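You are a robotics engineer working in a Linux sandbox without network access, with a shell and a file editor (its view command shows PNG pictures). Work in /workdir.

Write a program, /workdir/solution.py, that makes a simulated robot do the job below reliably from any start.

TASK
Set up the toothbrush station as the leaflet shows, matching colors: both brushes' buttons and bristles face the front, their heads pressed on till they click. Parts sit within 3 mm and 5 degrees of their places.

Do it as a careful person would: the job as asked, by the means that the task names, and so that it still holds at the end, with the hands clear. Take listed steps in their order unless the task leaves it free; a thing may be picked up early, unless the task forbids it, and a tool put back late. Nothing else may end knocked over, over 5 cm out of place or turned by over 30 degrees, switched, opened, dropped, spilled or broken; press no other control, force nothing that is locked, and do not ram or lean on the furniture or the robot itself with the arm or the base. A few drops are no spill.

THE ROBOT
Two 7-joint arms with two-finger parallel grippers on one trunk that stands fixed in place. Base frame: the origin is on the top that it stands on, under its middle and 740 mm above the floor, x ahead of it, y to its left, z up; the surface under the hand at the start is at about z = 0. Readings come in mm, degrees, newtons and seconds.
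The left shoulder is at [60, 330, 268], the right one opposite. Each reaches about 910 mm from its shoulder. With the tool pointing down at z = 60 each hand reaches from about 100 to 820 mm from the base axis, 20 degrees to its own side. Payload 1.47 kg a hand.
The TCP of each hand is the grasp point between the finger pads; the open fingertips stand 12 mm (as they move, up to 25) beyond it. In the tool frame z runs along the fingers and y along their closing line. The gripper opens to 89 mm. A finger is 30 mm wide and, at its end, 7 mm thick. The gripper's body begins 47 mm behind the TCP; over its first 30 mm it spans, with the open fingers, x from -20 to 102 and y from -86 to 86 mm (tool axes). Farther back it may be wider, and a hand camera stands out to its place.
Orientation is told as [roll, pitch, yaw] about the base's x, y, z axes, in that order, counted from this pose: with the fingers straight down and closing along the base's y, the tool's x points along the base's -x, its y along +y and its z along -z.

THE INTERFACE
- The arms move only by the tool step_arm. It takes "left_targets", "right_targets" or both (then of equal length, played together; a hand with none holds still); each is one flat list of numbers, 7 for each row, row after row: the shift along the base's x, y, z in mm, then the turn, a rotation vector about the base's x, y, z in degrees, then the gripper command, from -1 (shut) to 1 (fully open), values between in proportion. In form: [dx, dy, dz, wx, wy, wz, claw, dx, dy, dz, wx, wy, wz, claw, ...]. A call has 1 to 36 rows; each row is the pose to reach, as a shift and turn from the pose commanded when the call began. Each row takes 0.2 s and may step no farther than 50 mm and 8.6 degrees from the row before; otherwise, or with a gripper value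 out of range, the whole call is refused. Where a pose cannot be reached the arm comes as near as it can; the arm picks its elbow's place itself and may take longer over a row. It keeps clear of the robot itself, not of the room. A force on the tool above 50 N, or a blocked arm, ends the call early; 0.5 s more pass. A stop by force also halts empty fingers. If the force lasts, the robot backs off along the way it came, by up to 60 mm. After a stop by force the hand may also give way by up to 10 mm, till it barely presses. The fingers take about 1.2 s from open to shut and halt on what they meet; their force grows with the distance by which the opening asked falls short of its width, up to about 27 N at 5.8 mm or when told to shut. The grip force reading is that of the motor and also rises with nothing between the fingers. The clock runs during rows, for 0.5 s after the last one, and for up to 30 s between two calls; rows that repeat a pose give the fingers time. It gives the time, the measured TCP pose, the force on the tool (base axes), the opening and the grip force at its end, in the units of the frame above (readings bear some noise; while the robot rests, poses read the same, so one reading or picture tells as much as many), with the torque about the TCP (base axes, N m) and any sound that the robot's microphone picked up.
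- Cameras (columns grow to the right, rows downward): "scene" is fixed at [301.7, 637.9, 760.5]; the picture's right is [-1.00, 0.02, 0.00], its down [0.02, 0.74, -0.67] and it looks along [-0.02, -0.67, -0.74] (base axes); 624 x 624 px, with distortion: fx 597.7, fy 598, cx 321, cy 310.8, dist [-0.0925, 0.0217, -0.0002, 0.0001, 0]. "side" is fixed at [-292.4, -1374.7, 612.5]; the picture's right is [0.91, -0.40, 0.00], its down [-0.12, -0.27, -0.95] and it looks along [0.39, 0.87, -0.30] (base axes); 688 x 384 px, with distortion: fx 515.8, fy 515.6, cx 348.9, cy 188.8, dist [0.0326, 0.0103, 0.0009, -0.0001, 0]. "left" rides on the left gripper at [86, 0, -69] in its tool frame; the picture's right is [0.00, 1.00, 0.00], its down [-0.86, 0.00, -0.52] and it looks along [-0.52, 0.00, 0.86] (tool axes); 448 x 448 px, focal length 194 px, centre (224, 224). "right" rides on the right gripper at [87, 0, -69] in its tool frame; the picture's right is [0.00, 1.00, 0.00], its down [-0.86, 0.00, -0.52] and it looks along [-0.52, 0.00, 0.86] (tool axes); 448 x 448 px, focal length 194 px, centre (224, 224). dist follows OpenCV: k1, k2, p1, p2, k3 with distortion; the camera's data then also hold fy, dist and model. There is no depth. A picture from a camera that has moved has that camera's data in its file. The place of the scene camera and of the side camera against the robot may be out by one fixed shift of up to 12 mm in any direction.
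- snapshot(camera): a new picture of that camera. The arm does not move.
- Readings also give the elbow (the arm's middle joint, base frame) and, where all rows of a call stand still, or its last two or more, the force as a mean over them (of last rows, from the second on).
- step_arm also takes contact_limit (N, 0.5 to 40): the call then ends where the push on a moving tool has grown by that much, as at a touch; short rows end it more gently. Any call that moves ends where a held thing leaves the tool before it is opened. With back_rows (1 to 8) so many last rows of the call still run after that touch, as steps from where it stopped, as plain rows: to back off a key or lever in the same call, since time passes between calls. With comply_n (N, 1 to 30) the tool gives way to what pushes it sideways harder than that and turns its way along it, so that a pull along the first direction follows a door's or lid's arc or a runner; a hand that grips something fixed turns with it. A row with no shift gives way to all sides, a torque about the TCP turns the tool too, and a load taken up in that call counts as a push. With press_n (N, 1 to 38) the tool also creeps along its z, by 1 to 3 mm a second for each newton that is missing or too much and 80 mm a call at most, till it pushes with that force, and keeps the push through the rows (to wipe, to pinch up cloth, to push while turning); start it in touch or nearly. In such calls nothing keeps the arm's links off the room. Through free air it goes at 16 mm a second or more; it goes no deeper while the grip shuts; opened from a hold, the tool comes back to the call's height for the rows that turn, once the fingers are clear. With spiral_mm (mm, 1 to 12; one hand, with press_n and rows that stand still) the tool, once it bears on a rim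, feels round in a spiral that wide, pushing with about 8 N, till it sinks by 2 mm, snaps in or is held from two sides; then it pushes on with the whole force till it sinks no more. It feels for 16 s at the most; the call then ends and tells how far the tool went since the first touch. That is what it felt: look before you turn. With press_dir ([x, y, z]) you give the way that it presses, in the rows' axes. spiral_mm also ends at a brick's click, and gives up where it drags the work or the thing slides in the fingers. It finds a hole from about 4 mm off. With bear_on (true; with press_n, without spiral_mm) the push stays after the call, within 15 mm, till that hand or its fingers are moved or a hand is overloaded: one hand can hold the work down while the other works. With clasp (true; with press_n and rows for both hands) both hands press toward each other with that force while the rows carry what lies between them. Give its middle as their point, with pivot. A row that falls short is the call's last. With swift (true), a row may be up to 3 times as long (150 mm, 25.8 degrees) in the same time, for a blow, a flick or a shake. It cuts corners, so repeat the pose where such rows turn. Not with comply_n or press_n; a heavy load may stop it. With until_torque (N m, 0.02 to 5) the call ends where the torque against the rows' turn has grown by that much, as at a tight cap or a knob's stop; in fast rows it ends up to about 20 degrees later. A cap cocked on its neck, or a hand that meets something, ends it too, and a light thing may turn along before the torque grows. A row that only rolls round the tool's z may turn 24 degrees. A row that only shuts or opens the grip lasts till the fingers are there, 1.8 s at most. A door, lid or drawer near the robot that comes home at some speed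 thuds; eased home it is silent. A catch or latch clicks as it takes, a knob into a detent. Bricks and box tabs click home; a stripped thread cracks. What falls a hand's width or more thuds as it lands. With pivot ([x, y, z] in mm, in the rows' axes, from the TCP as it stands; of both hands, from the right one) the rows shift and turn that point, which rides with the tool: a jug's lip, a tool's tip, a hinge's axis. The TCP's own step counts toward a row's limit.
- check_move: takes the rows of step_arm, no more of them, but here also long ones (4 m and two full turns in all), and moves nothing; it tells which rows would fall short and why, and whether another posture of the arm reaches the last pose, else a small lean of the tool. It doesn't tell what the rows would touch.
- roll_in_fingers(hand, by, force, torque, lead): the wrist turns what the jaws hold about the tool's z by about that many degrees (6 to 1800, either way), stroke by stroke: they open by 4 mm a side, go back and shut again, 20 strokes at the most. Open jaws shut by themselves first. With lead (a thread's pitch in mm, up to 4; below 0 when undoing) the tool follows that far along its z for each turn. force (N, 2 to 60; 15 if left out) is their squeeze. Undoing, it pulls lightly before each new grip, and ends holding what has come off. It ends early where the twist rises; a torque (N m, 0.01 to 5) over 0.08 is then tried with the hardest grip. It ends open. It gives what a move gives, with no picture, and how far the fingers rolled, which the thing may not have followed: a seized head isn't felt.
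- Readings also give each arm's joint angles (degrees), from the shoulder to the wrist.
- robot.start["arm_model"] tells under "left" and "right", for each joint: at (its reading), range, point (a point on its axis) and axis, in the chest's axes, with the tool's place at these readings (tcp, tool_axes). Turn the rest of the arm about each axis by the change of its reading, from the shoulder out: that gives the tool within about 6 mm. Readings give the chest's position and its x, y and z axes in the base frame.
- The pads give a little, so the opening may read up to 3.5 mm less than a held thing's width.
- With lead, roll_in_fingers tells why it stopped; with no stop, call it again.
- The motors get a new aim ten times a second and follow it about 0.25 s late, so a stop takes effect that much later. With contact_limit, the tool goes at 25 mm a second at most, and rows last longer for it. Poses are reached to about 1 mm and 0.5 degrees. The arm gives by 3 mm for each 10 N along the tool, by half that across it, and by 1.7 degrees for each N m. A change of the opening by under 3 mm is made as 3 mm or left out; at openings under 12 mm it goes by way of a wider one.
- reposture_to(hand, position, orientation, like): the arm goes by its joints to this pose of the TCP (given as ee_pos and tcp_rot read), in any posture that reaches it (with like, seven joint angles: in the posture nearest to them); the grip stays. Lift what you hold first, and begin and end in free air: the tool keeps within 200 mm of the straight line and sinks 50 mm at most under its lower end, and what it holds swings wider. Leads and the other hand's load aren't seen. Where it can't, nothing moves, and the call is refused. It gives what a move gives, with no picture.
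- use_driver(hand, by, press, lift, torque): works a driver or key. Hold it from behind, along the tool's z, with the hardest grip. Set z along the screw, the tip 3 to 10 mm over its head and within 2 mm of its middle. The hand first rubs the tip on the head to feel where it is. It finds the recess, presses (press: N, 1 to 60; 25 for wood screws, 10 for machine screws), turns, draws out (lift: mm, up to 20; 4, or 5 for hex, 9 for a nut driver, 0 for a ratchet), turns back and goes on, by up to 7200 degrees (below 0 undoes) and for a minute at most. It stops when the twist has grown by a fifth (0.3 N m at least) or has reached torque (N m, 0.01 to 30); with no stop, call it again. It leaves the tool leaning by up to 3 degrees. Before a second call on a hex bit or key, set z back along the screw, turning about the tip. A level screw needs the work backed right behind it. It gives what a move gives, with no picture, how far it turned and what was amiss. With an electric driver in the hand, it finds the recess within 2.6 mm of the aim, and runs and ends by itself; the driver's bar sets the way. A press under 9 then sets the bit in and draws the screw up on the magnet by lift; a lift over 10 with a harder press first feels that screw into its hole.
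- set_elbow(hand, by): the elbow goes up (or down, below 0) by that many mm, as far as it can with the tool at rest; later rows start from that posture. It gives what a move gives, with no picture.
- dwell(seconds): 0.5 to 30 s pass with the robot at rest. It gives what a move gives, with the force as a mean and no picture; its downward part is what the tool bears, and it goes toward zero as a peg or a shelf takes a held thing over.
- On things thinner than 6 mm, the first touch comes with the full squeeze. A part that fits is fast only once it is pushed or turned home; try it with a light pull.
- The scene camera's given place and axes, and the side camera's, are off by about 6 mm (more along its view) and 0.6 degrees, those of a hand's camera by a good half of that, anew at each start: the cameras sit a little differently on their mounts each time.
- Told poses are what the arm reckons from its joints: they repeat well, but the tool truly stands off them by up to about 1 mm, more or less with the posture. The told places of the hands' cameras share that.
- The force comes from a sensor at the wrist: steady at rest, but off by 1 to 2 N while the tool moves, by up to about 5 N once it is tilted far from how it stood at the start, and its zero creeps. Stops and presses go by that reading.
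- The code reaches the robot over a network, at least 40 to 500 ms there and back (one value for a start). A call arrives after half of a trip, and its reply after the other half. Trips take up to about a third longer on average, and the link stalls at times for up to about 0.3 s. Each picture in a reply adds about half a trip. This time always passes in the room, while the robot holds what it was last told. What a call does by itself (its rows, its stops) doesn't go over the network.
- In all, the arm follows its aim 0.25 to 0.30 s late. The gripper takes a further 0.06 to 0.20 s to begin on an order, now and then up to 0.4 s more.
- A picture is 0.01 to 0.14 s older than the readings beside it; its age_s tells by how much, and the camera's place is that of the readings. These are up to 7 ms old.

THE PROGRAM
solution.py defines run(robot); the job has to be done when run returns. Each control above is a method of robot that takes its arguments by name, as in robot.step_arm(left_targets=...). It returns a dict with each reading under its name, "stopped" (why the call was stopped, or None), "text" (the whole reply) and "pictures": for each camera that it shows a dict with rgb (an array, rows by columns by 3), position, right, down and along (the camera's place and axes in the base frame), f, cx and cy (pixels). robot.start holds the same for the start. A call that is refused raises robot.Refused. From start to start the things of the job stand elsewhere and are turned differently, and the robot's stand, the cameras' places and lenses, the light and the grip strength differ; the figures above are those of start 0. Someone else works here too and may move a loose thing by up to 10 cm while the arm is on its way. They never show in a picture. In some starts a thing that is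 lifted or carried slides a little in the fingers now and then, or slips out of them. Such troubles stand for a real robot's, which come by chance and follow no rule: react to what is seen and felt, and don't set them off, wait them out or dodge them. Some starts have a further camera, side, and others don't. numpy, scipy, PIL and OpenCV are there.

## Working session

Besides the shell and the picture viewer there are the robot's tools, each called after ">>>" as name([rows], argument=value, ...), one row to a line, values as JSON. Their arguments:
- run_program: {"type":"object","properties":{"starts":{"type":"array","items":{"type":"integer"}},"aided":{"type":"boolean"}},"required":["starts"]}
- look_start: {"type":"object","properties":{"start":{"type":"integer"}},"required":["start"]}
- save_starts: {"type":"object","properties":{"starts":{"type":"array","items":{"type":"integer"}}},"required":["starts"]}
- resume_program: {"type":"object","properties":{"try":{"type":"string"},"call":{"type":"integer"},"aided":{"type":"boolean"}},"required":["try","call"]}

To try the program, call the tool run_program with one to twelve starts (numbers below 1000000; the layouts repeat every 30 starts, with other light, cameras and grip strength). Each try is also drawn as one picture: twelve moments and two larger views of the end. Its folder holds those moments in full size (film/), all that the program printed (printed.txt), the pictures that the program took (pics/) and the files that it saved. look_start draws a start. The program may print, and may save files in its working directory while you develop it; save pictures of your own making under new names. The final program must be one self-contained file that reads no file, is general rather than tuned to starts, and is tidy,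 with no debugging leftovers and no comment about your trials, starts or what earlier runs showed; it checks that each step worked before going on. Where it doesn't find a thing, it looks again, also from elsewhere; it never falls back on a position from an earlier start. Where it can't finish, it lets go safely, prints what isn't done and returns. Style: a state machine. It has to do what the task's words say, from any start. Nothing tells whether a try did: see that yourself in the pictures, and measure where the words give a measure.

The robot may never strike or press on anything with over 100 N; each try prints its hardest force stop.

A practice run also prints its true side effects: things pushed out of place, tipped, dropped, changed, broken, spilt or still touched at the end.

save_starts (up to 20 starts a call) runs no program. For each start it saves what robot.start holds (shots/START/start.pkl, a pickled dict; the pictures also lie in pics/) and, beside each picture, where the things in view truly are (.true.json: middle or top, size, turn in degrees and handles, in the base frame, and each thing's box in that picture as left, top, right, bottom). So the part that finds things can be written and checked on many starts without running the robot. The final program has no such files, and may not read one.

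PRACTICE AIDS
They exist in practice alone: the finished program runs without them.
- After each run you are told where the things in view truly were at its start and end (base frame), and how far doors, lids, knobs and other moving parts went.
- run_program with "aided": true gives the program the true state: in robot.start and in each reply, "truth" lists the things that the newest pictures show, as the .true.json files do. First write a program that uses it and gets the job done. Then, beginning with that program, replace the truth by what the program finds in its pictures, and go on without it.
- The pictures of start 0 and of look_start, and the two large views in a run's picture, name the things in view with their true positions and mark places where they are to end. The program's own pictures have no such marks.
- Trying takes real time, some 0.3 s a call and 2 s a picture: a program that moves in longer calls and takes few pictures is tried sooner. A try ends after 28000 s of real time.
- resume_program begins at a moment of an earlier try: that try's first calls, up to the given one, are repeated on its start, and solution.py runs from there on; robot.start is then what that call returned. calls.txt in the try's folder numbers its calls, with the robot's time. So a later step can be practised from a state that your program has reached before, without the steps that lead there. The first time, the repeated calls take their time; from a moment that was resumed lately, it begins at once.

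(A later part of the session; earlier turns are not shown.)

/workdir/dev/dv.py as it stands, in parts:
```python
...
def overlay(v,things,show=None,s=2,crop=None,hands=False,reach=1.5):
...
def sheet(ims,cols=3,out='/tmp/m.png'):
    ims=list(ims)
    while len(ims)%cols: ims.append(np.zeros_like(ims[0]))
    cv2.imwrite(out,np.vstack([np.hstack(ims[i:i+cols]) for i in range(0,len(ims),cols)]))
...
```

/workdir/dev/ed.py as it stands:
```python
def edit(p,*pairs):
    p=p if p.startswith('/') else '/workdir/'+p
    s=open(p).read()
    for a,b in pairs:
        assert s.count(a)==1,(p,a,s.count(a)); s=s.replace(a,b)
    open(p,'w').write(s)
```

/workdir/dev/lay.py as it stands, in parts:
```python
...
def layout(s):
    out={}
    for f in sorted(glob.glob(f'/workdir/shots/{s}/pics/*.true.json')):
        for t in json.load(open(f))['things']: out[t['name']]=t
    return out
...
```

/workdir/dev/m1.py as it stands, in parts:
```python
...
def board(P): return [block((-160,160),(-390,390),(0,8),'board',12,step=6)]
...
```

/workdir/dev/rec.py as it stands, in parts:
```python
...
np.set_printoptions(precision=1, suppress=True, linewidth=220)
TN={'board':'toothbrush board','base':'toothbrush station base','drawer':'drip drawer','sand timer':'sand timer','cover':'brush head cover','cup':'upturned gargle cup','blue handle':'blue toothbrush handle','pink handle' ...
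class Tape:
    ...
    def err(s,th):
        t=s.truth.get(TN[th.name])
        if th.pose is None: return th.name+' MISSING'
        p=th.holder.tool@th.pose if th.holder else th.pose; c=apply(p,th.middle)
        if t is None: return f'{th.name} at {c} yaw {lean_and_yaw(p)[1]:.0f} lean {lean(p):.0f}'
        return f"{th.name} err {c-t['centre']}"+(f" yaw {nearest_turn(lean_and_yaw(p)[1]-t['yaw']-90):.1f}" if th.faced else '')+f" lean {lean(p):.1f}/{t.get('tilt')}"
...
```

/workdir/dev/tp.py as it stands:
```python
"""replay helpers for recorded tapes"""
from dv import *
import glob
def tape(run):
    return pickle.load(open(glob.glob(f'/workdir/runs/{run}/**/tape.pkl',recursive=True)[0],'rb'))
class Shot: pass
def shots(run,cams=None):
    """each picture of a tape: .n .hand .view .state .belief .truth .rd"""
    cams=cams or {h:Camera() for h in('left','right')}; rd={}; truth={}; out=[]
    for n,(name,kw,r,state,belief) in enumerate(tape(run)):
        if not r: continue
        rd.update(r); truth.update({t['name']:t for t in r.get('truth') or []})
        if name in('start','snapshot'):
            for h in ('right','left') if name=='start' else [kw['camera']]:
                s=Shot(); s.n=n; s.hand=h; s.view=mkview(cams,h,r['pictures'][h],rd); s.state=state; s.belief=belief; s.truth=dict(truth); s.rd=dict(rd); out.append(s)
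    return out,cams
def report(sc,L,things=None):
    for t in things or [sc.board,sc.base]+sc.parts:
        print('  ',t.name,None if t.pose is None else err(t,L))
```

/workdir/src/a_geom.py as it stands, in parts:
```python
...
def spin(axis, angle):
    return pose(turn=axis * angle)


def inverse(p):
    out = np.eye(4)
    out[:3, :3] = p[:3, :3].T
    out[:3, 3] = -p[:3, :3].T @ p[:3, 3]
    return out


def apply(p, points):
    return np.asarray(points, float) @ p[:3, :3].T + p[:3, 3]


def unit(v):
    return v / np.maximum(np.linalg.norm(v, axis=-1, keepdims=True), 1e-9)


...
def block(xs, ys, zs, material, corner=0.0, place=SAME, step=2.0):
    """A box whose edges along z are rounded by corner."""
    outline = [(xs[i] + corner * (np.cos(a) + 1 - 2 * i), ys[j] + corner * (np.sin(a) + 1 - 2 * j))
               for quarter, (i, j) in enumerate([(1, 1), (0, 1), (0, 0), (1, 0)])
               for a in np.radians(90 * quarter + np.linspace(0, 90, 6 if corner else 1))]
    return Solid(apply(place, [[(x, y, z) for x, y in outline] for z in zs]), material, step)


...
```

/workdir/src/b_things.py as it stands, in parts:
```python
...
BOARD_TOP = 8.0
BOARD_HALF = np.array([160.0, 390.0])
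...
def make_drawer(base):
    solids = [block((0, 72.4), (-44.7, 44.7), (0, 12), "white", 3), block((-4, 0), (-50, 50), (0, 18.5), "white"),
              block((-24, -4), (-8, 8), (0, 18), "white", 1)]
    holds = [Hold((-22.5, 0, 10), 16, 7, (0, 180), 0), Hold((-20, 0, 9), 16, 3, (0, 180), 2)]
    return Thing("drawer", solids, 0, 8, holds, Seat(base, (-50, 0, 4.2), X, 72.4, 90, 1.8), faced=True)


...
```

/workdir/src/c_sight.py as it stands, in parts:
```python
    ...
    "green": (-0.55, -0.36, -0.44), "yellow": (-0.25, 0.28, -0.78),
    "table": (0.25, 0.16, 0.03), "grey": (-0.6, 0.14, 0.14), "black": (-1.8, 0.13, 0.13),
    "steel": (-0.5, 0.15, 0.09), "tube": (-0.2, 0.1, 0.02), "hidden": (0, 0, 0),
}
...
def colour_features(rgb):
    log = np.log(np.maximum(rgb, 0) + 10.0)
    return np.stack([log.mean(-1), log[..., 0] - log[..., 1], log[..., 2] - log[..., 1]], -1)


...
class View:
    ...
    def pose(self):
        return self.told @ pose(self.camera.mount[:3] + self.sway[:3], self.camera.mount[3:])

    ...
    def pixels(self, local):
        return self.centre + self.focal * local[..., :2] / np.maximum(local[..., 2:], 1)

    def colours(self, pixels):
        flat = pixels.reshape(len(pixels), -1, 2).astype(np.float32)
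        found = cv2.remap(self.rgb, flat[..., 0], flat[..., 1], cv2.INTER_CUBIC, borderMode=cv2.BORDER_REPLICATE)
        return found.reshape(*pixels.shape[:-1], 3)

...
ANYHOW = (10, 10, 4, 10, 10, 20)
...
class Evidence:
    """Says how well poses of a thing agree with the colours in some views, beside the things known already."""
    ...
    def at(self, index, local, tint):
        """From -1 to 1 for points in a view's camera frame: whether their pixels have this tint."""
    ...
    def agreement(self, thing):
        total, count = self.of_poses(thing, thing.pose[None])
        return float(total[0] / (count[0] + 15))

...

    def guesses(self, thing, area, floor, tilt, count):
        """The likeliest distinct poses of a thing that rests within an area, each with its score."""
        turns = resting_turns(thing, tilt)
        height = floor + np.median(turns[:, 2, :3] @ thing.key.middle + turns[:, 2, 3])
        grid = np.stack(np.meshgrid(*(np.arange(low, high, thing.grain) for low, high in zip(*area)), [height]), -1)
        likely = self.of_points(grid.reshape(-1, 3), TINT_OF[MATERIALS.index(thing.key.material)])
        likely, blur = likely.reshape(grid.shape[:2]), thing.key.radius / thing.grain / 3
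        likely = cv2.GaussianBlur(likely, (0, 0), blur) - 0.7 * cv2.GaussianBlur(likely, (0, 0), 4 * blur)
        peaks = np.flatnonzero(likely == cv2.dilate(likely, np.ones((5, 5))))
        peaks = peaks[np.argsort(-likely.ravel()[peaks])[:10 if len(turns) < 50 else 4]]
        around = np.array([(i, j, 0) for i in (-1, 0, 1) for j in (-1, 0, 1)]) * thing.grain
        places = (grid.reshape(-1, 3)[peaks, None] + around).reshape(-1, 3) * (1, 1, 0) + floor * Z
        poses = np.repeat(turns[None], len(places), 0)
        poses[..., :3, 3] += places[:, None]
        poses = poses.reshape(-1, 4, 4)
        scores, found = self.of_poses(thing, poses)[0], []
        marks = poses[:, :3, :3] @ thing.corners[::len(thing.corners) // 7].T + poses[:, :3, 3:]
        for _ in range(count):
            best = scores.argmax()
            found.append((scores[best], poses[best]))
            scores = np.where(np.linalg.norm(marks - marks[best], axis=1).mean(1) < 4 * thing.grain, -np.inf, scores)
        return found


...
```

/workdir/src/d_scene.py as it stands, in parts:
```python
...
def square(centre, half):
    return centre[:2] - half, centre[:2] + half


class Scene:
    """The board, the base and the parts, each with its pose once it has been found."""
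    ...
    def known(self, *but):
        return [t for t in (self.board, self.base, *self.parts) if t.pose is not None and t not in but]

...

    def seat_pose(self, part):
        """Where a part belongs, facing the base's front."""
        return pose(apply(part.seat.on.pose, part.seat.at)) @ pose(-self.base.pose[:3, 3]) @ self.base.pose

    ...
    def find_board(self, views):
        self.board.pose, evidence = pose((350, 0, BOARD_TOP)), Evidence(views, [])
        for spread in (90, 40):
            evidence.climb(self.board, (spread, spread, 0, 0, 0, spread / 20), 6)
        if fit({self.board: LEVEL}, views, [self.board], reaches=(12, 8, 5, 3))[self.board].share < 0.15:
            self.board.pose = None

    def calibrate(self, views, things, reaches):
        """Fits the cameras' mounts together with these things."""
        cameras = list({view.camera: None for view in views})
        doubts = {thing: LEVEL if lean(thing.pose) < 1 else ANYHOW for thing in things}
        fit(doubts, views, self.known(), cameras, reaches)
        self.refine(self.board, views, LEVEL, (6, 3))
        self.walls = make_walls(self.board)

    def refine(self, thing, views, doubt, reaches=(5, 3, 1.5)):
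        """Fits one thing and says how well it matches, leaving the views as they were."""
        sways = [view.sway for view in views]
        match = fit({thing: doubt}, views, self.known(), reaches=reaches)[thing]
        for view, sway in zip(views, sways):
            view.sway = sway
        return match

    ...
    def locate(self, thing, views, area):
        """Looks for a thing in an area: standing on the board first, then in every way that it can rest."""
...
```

View /tmp/m.png

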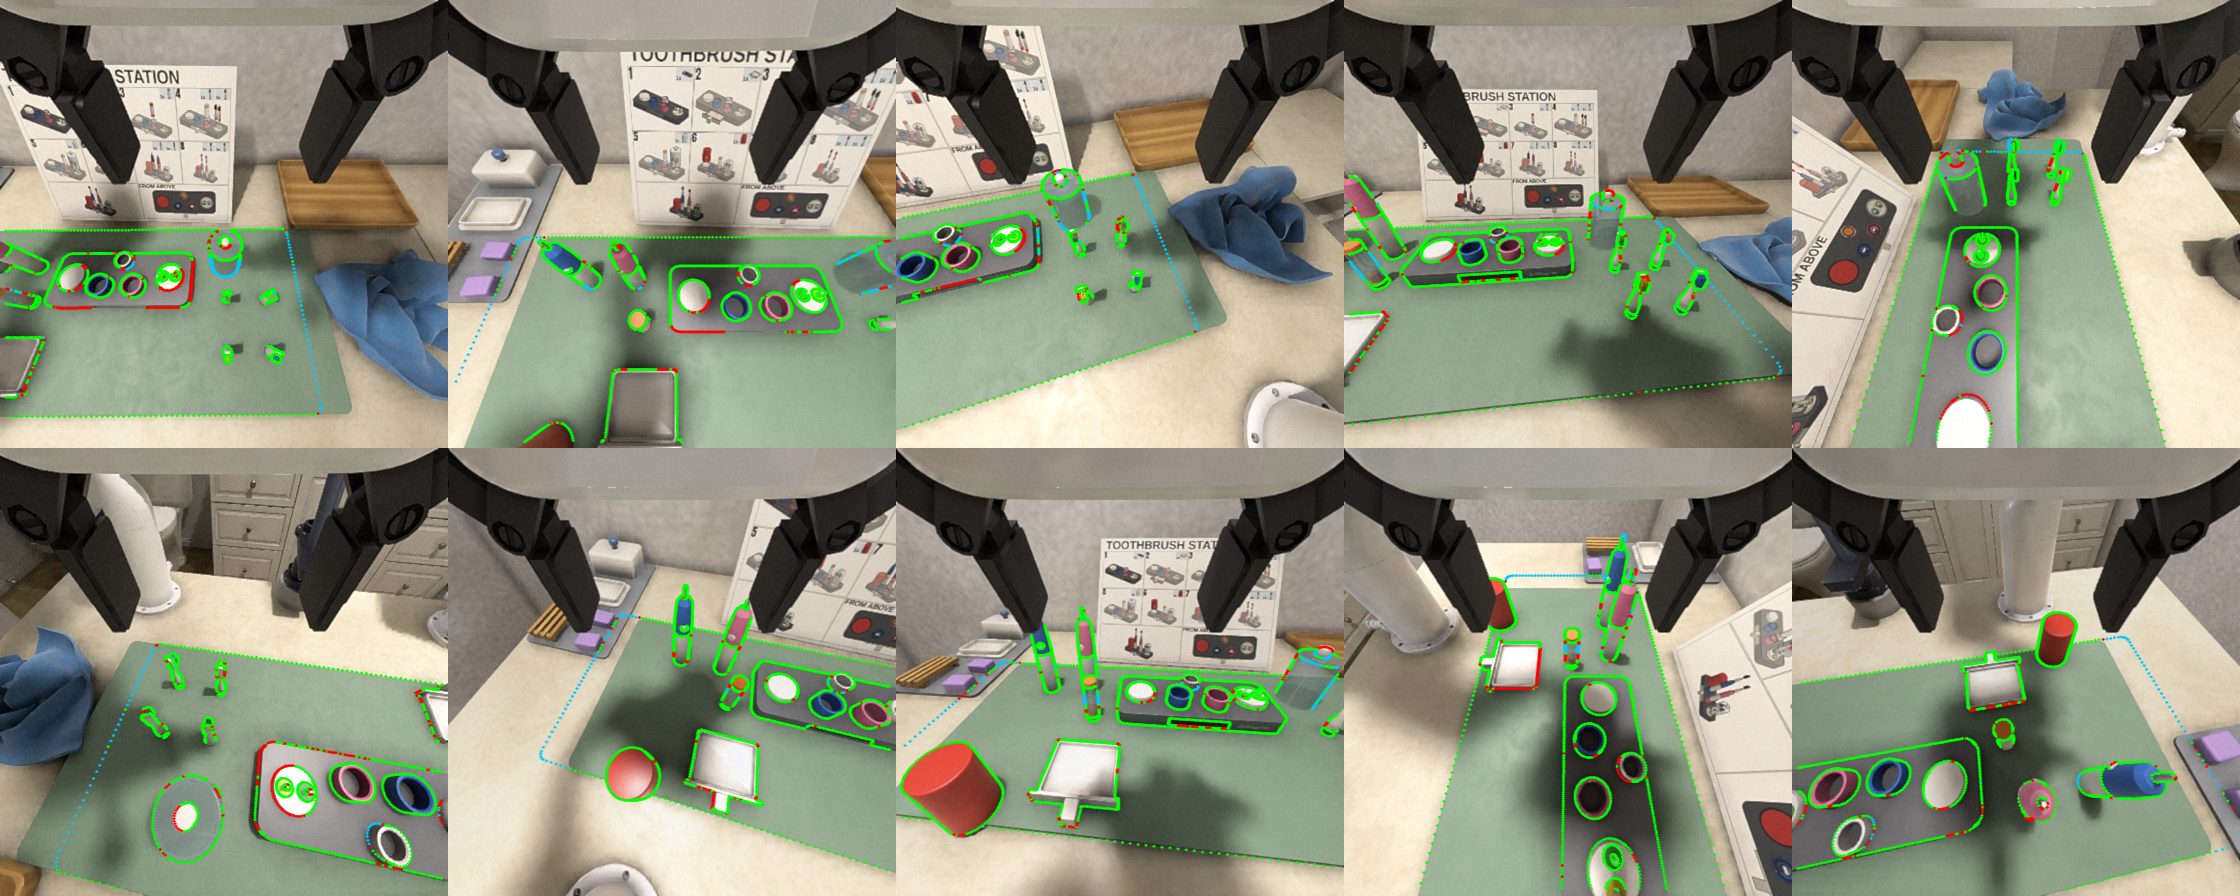

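```bash
cd /workdir/dev; export OMP_NUM_THREADS=1; cat > t6.py <<'EOF'
from tp import *
S,cams=shots('015_start0'); L={**layout(0),**S[-1].truth}
c=np.array(L['drip drawer']['centre']); ims=[]
for s in S:
    v=s.view; loc=apply(inverse(v.pose),c); u=v.pixels(loc)
    print(s.n,s.hand,s.state,u,loc[2])
    if loc[2]>20 and (u>-20).all() and (u<468).all():
        im=cv2.getRectSubPix(v.rgb[...,::-1].astype(np.uint8),(140,140),tuple(map(float,u)))
        im=np.ascontiguousarray(cv2.resize(im,None,fx=3.4,fy=3.4,interpolation=cv2.INTER_CUBIC)[::-1,::-1]); cv2.putText(im,f'{s.n} {s.hand} {s.state}',(5,20),0,.6,(0,0,255),2); ims.append(im)
sheet(ims,4)
EOF
python t6.py
```

```text
0 right  [450.3  28.5] 296.60102321188583
0 left  [255.4 -30.7] 261.41523265361775
3 right survey [577.1 -36.6] 201.13780886533846
5 right survey [538.8   3.7] 162.7890969767131
7 right survey [ 34.5 -64.2] 176.9456503899346
9 right survey [ 14.  224.1] 343.1097273926997
12 left survey [178.7  63.9] 243.6531097055465
14 left survey [281.1  43.4] 182.80539280174406
16 left survey [322.4 230.4] 341.58892766976095
18 left survey [253.  249.7] 369.31818991263583
21 right find [550.6  24.1] 225.81691259300067
23 right find [484.3  71.1] 201.17563159569835
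25 right find [ 87.3 -68.1] 176.3773226378081
27 right find [  0.5 198.3] 316.89545598860514
30 left find [173.5 105.9] 265.51381350072717
32 left find [268.5  99.3] 223.3700031646671
34 left find [294.9 231. ] 342.6197629770016
36 left find [248.6 228.8] 345.1103575633136
```

View /tmp/m.png

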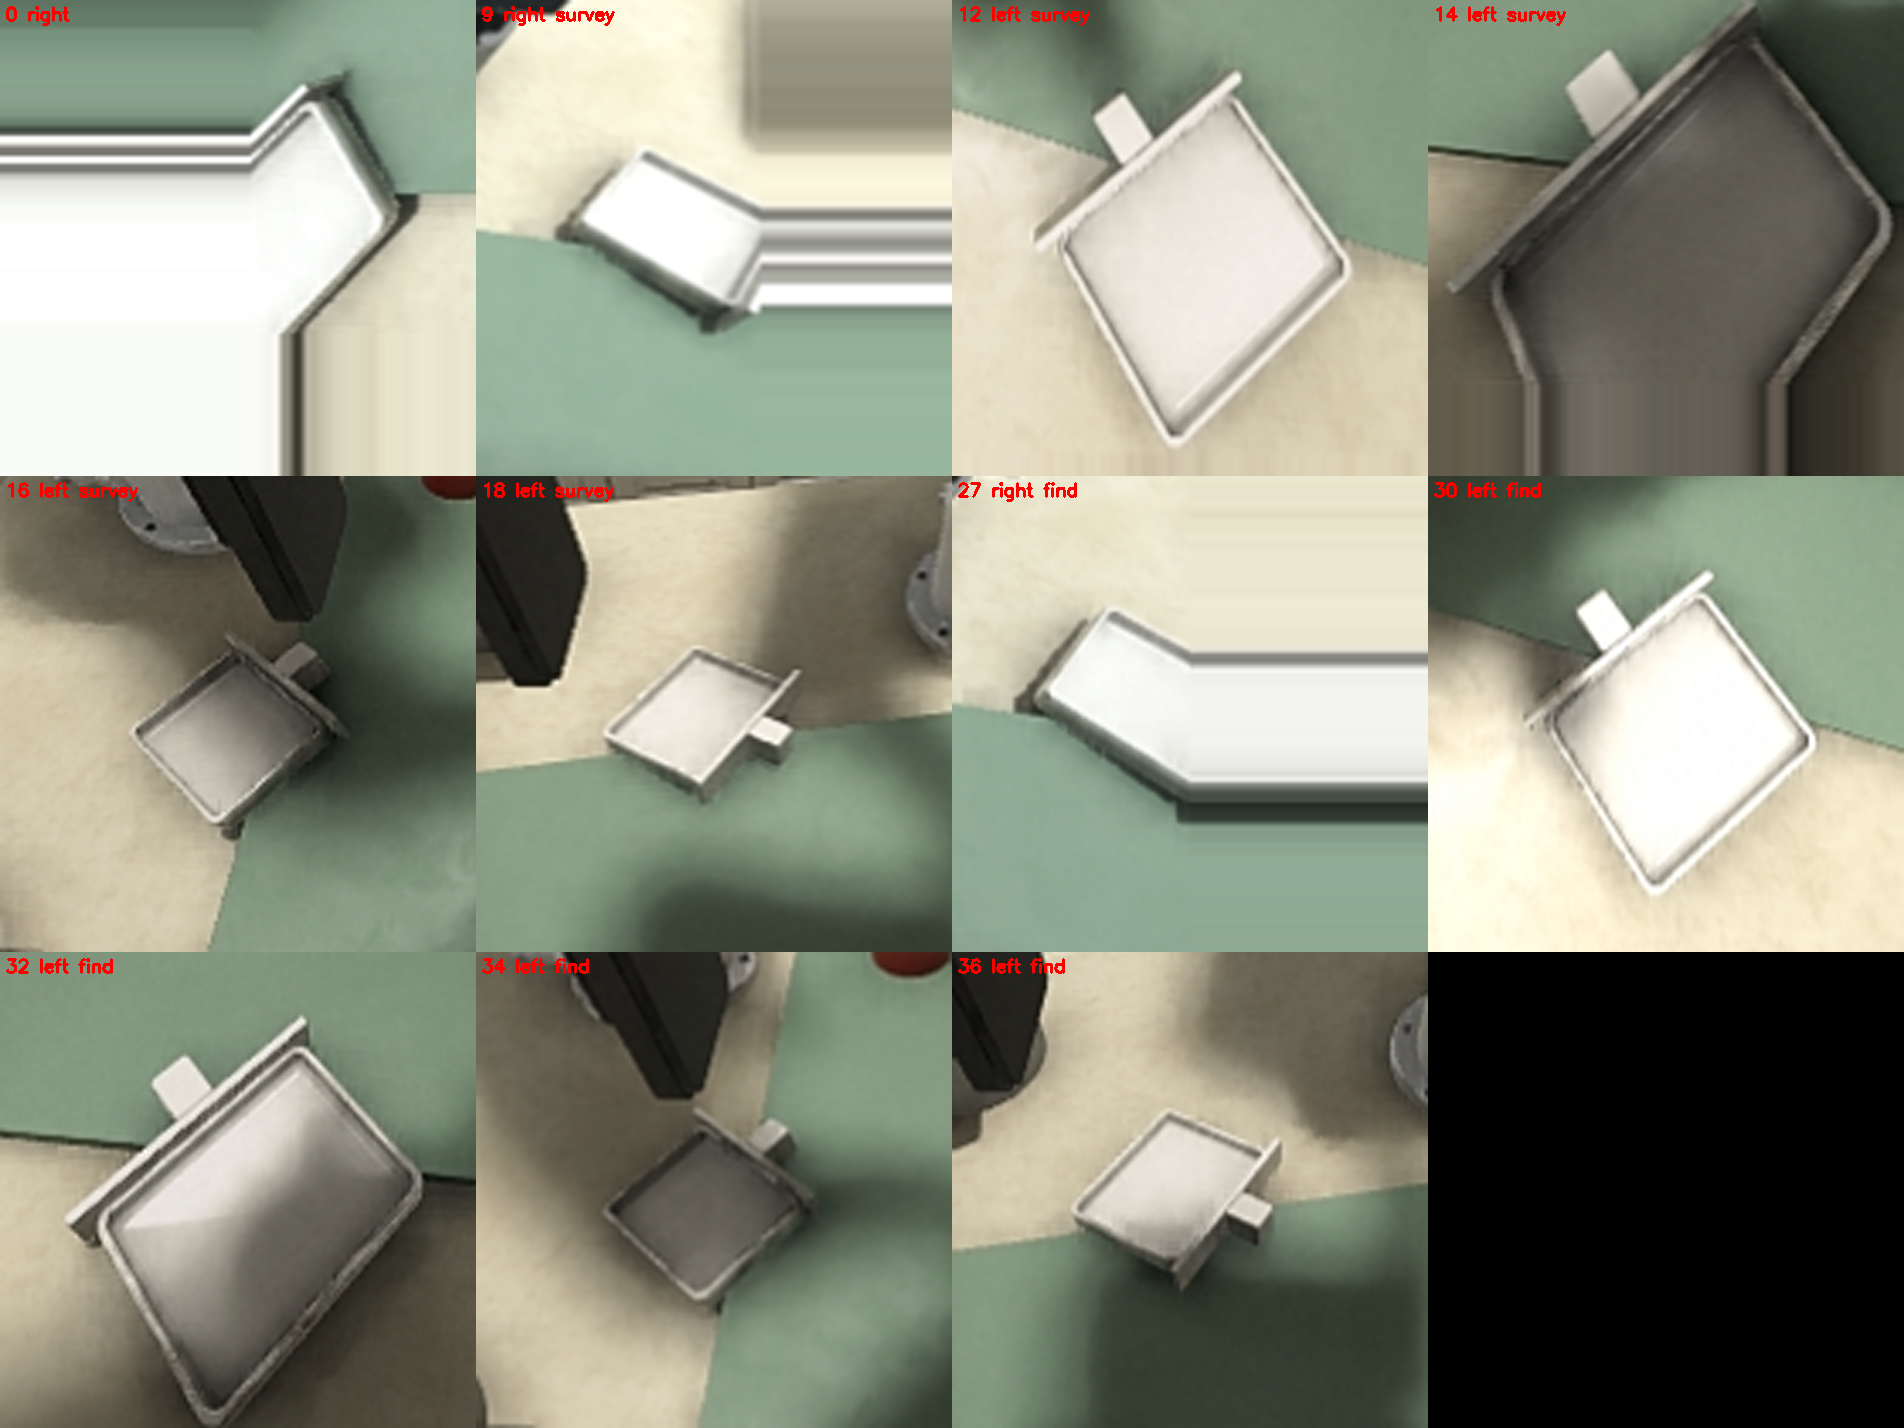

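```bash
cd /workdir/dev; export OMP_NUM_THREADS=1; python - <<'EOF'
from ed import edit
edit('src/b_things.py',
('''    solids = [block((0, 72.4), (-44.7, 44.7), (0, 12), "white", 3), block((-4, 0), (-50, 50), (0, 18.5), "white"),
              block((-24, -4), (-8, 8), (0, 18), "white", 1)]
''','''    tray, plate, knob = ((0, 72.4), (-44.7, 44.7)), ((-4, 0), (-50, 50)), ((-24, -4), (-8, 8))
    solids = [block(*tray, (0, 11.9), "white", 3), block(*plate, (0, 18.4), "white"), block(*knob, (0, 17.9), "white")]
    rim = [((69.2, 72.4), (-42, 42)), ((2, 70), (41.5, 44.7)), ((2, 70), (-44.7, -41.5))]
    solids += [block(*face, (z - 0.1, z), "lit") for face, z in [(plate, 18.5), (knob, 18)] + [(r, 12) for r in rim]]
'''))
edit('src/c_sight.py',
('''"tube": (-0.2, 0.1, 0.02), "hidden"''','''"tube": (-0.2, 0.1, 0.02), "lit": (0.95, 0.135, 0.08), "hidden"'''),
('''"table": (0.25, 0.16, 0.03)''','''"table": (0.25, 0.17, -0.02)'''),
('''    def guesses(self, thing, area, floor, tilt, count):''','''    def line_guesses(self, thing, area, floor, count):
        """The level poses at which a thing's lit faces best match the lines that the views show at their height."""
        lit = [s for s in thing.solids if s.material == "lit"]
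        points, spans = np.vstack([s.points for s in lit]), np.vstack([s.spans for s in lit])
        axes = [np.arange(low, high, 2.0) for low, high in zip(*area)]
        plane = np.stack(np.meshgrid(*axes, [floor + points[:, 2].mean()]), -1)[:, :, 0]
        lines = 0
        for view in self.views:
            local = apply(inverse(view.pose), plane)
            pixels = view.pixels(local)
            light = colour_features(view.colours(pixels))[..., 0]
            rise = cv2.Sobel(light, -1, 1, 0) + 1j * cv2.Sobel(light, -1, 0, 1)
            shows = (local[..., 2] > 20) & (pixels > 2).all(-1) & (pixels < view.size - 3).all(-1)
            lines = lines - shows * rise ** 2 / (abs(rise) ** 2 + 0.3)
        lines = [cv2.GaussianBlur(part.astype(np.float32), (0, 0), 1.5) for part in (lines.real, lines.imag)]
        scores = []
        for yaw in range(0, 360, 5):
            cells = np.round(apply(spin(Z, yaw), points - thing.middle)[:, :2] / 2).astype(int) + 40
            stencil = np.zeros((81, 81), np.complex64)
            np.add.at(stencil, tuple(cells.T[::-1]), (apply(spin(Z, yaw), unit(spans)) @ (1, 1j, 0)) ** 2)
            scores.append(cv2.filter2D(lines[0], -1, stencil.real) + cv2.filter2D(lines[1], -1, stencil.imag))
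        scores, found = np.array(scores), []
        for _ in range(count):
            turn, row, column = np.unravel_index(scores.argmax(), scores.shape)
            found.append(pose((*plane[row, column, :2], floor), Z * 5 * turn) @ pose(-thing.middle * (1, 1, 0)))
            print(scores.max())
            scores[np.arange(turn - 6, turn + 7) % 72, max(row - 8, 0):row + 9, max(column - 8, 0):column + 9] = -np.inf
        return found

    def guesses(self, thing, area, floor, tilt, count):'''))
edit('src/d_scene.py',
('''    def seat_pose(self, part):''','''    def tipped(self, thing, place):
        """The pose that a flat thing takes when it tips over the board's nearest edge onto the table."""
        corners = apply(inverse(self.board.pose) @ place, thing.corners)
        over, way = max((((corners @ way).max() - BOARD_HALF @ abs(way[:2]), way) for way in (X, -X, Y, -Y)),
                        key=lambda edge: edge[0])
        edge = way * (*BOARD_HALF, 0)
        tip = pose(edge, np.cross(Z, way) * np.degrees(BOARD_TOP / max(over, 45))) @ pose(-edge)
        return self.board.pose @ tip @ inverse(self.board.pose) @ place if over > 30 else place

    def seat_pose(self, part):'''))
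EOF
cat > t7.py <<'EOF'
from tp import *
S,cams=shots(sys.argv[1]); L={**layout(int(sys.argv[1].split('start')[1])),**S[-1].truth}
V=[s.view for s in S if s.state in('','survey')]
sc=Scene(); t0=time.time()
sc.find_board(V[:2]); sc.locate(sc.base,V[:2],square(sc.board.centre,BOARD_HALF)); sc.calibrate(V[:2],[sc.board,sc.base],(10,6,3,1.5))
sc.calibrate(V,[sc.base],(10,6,3,1.5)); sc.find_board(V); sc.calibrate(V,[sc.base],(3,1.5))
report(sc,L,[sc.board,sc.base])
d=sc.parts[0]; c=np.array(L['drip drawer']['centre']); ims=[]
sets=[V]+[[s.view] for s in S if (abs(s.view.pixels(apply(inverse(s.view.pose),c))-224)<190).all()]
for VV in sets:
    t0=time.time(); ev=Evidence(VV,sc.known(d)); gs=ev.line_guesses(d,square(sc.board.centre,BOARD_HALF+(90,30)) if len(VV)>1 else square(c+(40,-30,0),140),8,4); print('t',time.time()-t0); best=(0,None)
    for g in gs:
        for p in (g,sc.tipped(d,g)):
            d.pose=p; e0=err(d,L); m=sc.refine(d,VV,ANYHOW,(6,4,3,2)); print(len(VV),e0,'->',err(d,L),'%.2f %.0f agree %.2f'%(*m,ev.agreement(d)))
            if m.share>best[0]: best=(m.share,d.pose)
    d.pose=best[1]
    for v in VV:
        u=v.pixels(apply(inverse(v.pose),c)).astype(int)
        if (abs(u-224)<190).all():
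            lo=np.clip(u-70,0,308); ims.append(overlay(v,sc.known(),[d],3,(*lo,*lo+140)))
sheet(ims,4)
EOF
python t7.py 015_start0 | grep -v '^[0-9]*\.[0-9]*$'
```

```text
   board [ 0.5 -0.1 -8.2 -0.1  0.1]
   base [ 0.6  0.1 -1.6 -0.1  0.1]
t 0.8155384063720703
10 [ 2.5 -4.1  0.2  0.  -7. ] -> [ 0.4 -0.6 -2.8  0.  -0.1] 0.83 3949 agree 0.42
10 [ 1.3 -4.1 -0.7  0.  -0.7] -> [ 0.4 -0.6 -2.8  0.  -0.1] 0.83 3948 agree 0.42
10 [ -11.5  -20.1    0.2 -180.    -7. ] -> [ -11.7  -15.4   -5.9 -179.8    6.9] 0.64 3884 agree 0.34
10 [ -12.5  -20.1   -2.1 -180.    -1.2] -> [ -11.7  -15.4   -5.9 -179.8    6.9] 0.64 3871 agree 0.34
10 [ 396.5 -264.1    0.2  130.    -7. ] -> [ 405.2 -271.2  -14.4  126.6   -2. ] 0.31 2186 agree -0.05
10 [ 397.  -264.1   -4.4  130.    -3. ] -> [ 408.2 -272.   -17.5  125.5   -0.4] 0.31 2078 agree -0.05
10 [ 414.5 -240.1    0.2   40.    -7. ] -> [ 404.4 -238.1   16.1   39.2   -1.8] 0.30 2598 agree -0.05
10 [ 414.9 -240.1   -4.8   40.    -3.6] -> [ 424.1 -242.7  -12.3   40.    -3.2] 0.27 2198 agree -0.10
t 0.18574190139770508
1 [ 0.   0.   0.2  0.  -7. ] -> [-0.1 -0.3 -3.4 -0.1  0. ] 0.89 1020 agree 0.39
1 [-1.1  0.  -1.   0.  -0.9] -> [-0.1 -0.3 -3.5 -0.1  0. ] 0.89 1020 agree 0.39
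1 [ -12.   -16.     0.2 -180.    -7. ] -> [ -12.2  -15.1   -6.3 -179.9    6.9] 0.73 1076 agree 0.34
1 [ -13.   -16.    -2.1 -180.    -1.2] -> [ -12.3  -15.1   -6.4 -179.9    6.9] 0.73 1075 agree 0.34
1 [ 132.  -170.     0.2  -50.    -7. ] -> [ 133.1 -179.3    1.1  -51.9   -1.6] 0.17 986 agree -0.69
1 [ 132.  -170.     0.2  -50.    -7. ] -> [ 133.1 -179.3    1.1  -51.9   -1.6] 0.17 986 agree -0.69
1 [ 132.  -152.     0.2  -50.    -7. ] -> [ 135.2 -157.5    0.9  -48.5   -1.1] 0.20 907 agree -0.67
1 [ 132.  -152.     0.2  -50.    -7. ] -> [ 135.2 -157.5    0.9  -48.5   -1.1] 0.20 907 agree -0.67
t 0.1915295124053955
1 [ 0.  -2.   0.2  0.  -7. ] -> [ 0.2 -0.7 -1.6  0.1 -1.2] 0.89 930 agree 0.54
1 [-1.1 -2.  -1.   0.  -0.9] -> [ 0.2 -0.7 -1.7  0.1 -1.2] 0.89 917 agree 0.55
1 [ -14.   -18.     0.2 -180.    -7. ] -> [-12.1 -16.   -3.5 179.9   5.4] 0.81 865 agree 0.42
1 [ -15.   -18.    -2.2 -180.    -1.4] -> [-12.  -15.9  -4.  180.    5.8] 0.80 815 agree 0.42
1 [-20.  -16.    0.2 100.   -7. ] -> [-23.  -13.   14.7  91.7  24.2] 0.25 998 agree 0.47
1 [-20.9 -16.   -2.9 100.   -1.3] -> [-27.9 -16.   31.5  92.   15.2] 0.31 850 agree 0.47
1 [ 18.  -16.    0.2   5.   -7. ] -> [ 18.4 -15.9   0.7  -0.1   3.2] 0.45 1033 agree -0.14
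1 [ 16.4 -16.    1.2   5.    1.2] -> [ 17.5 -15.4  -1.5  -5.6  18.8] 0.35 1097 agree -0.11
t 0.19141840934753418
1 [ 8.  -8.   0.2  0.  -7. ] -> [ 3.8 -5.1 -2.5 -0.9  1.9] 0.79 305 agree 0.24
1 [ 6.7 -8.  -0.2  0.  -0.1] -> [-1.8  0.8 -4.  -0.1  0.4] 0.91 387 agree 0.34
1 [  -4.   -26.     0.2 -180.    -7. ] -> [-13.3 -16.2  -0.6 180.   -1.1] 0.58 417 agree 0.28
1 [  -5.1  -26.    -1.5 -180.    -0.6] -> [ -11.8  -16.6   -3.4 -179.6    8.6] 0.58 388 agree 0.26
1 [-12.  -14.    0.2  95.   -7. ] -> [-15.3  -9.9  -2.   90.4  -2.5] 0.53 602 agree 0.25
1 [-13.  -14.   -2.2  95.   -0.8] -> [-16.   -9.   -3.3  90.3  -2.6] 0.52 583 agree 0.25
1 [  4.  -28.    0.2 -90.   -7. ] -> [  1.6 -24.9   0.3 -88.6   1.4] 0.44 585 agree 0.19
1 [  2.8 -28.   -0.6 -90.   -0.6] -> [  1.3 -23.8  -0.6 -88.1   0.8] 0.44 573 agree 0.16
t 0.19393515586853027
1 [ 6.  -6.   0.2  0.  -7. ] -> [-4.8  0.7 -3.5 -2.1 -5.8] 0.82 313 agree 0.30
1 [ 4.8 -6.  -0.4  0.  -0.3] -> [-3.8  0.4 -3.  -1.7 -4.9] 0.87 245 agree 0.30
1 [  -8.   -20.     0.2 -180.    -7. ] -> [ -8.1 -20.4  -1.9 170.3  19.2] 0.46 162 agree 0.03
1 [  -9.   -20.    -1.8 -180.    -0.9] -> [-18.5 -10.9  -3.3 168.6  20.1] 0.53 140 agree 0.23
1 [ 6.   6.   0.2 85.  -7. ] -> [ 0.8  7.9  2.4 81.8  7.9] 0.36 254 agree 0.21
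1 [ 4.6  6.  -0.5 85.   0.6] -> [ 2.4  5.  -0.4 71.7 13.2] 0.34 220 agree 0.31
1 [ 20.   -6.    0.2 -90.   -7. ] -> [ 20.5  -9.7   1.2 -95.9  15. ] 0.33 254 agree -0.26
1 [ 18.3  -6.    1.5 -90.    1.3] -> [ 13.4 -12.2   2.  -94.6  10.6] 0.36 264 agree 0.14
t 0.19219374656677246
1 [ 0.   0.   0.2  0.  -7. ] -> [ 0.1 -0.5 -3.2 -0.2  0.2] 0.92 658 agree 0.41
1 [-1.1  0.  -1.   0.  -0.9] -> [ 0.1 -0.5 -3.4 -0.2  0.2] 0.89 729 agree 0.41
1 [ -14.   -14.     0.2 -180.    -7. ] -> [ -12.1  -15.4   -6.8 -179.     7.4] 0.71 990 agree 0.33
1 [ -15.   -14.    -2.2 -180.    -1.4] -> [ -12.1  -15.4   -7.  -179.     7.3] 0.72 992 agree 0.33
1 [ 128.  -170.     0.2  -50.    -7. ] -> [ 132.2 -176.3    1.2  -49.8   -0. ] 0.05 660 agree -0.63
1 [ 128.  -170.     0.2  -50.    -7. ] -> [ 132.2 -176.3    1.2  -49.8   -0. ] 0.05 660 agree -0.63
1 [ 128.  -152.     0.2  -50.    -7. ] -> [ 133.2 -161.8    1.8  -51.9   -1.7] 0.08 578 agree -0.64
1 [ 128.  -152.     0.2  -50.    -7. ] -> [ 133.2 -161.8    1.8  -51.9   -1.7] 0.08 578 agree -0.64
t 0.19029021263122559
1 [-2.  -2.   0.2  0.  -7. ] -> [ 0.9 -0.3 -3.1 -0.6  1. ] 0.81 1260 agree 0.49
1 [-3.1 -2.  -1.1  0.  -1. ] -> [ 0.9 -0.3 -3.1 -0.8  1.8] 0.80 1276 agree 0.48
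1 [ -16.   -20.     0.2 -180.    -7. ] -> [-14.3 -18.2  -4.  179.3  -1.1] 0.68 1203 agree 0.32
1 [ -16.9  -20.    -2.4 -180.    -1.5] -> [-14.3 -18.2  -4.1 179.3  -1.1] 0.68 1203 agree 0.32
1 [ -28.  -170.     0.2  -50.    -7. ] -> [ -19.6 -169.7   -7.3  -47.1    1.4] 0.35 1134 agree -0.25
1 [ -28.8 -170.    -3.3  -50.    -1.7] -> [ -20.3 -170.    -6.8  -47.2    0.5] 0.35 1137 agree -0.28
1 [ -2.  -24.    0.2 -85.   -7. ] -> [  1.1 -26.   -6.3 -89.2   0.3] 0.45 944 agree 0.31
1 [ -3.1 -24.   -1.1 -85.   -1. ] -> [ -9.  -27.2  14.2 -92.1   2.4] 0.32 1353 agree 0.28
t 0.19511938095092773
1 [  8.  -10.    0.2   0.   -7. ] -> [-0.4 -0.9 -1.6  0.  -1.2] 0.88 472 agree 0.35
1 [  6.7 -10.   -0.2   0.   -0.1] -> [-0.4 -0.9 -1.6  0.  -1.2] 0.87 490 agree 0.35
1 [  -4.   -28.     0.2 -180.    -7. ] -> [-11.1 -18.8   1.6 179.6   2. ] 0.62 376 agree 0.30
1 [  -5.1  -28.    -1.5 -180.    -0.6] -> [-11.1 -18.5   0.2 179.5   3.6] 0.62 372 agree 0.30
1 [  6.  -26.    0.2 -85.   -7. ] -> [  5.9 -21.6   2.6 -86.6   2.5] 0.61 344 agree 0.15
1 [  4.8 -26.   -0.4 -85.   -0.3] -> [  5.4 -21.2   1.9 -87.2   2.6] 0.56 332 agree 0.15
1 [-12.  -14.    0.2  95.   -7. ] -> [-12.2 -14.2   5.1  91.2  -4.9] 0.58 744 agree 0.28
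1 [-13.  -14.   -2.2  95.   -0.8] -> [-12.6 -13.5   4.1  91.3  -4.8] 0.59 740 agree 0.28
t 0.19351959228515625
1 [ 6.   0.   0.2  0.  -7. ] -> [-1.6 -0.6 -3.8 -0.2 -0.2] 0.76 459 agree 0.35
1 [ 4.8  0.  -0.4  0.  -0.3] -> [ 2.9 -0.5 -0.2  5.6 -0.5] 0.56 344 agree 0.27
1 [  -6.   -16.     0.2 -180.    -7. ] -> [ -11.2  -14.7   -3.1 -180.     7.6] 0.50 283 agree 0.28
1 [  -7.1  -16.    -1.6 -180.    -0.7] -> [ -12.2  -15.8   -3.4 -176.    11.4] 0.50 229 agree 0.25
1 [ -88.  -140.     0.2 -145.    -7. ] -> [-107.6 -140.5    2.1 -146.1    6.6] 0.37 274 agree -0.00
1 [ -88.4 -140.    -5.  -145.    -4. ] -> [ -97.4 -144.5   -3.8 -126.8    6.8] 0.29 246 agree 0.09
1 [ -86.  -118.     0.2   35.    -7. ] -> [ -98.7 -121.6    1.5   32.9    5.6] 0.35 147 agree 0.09
1 [ -86.4 -118.    -5.1   35.    -3.8] -> [ -97.4 -121.    -3.4   44.6   10.6] 0.24 145 agree 0.09
```

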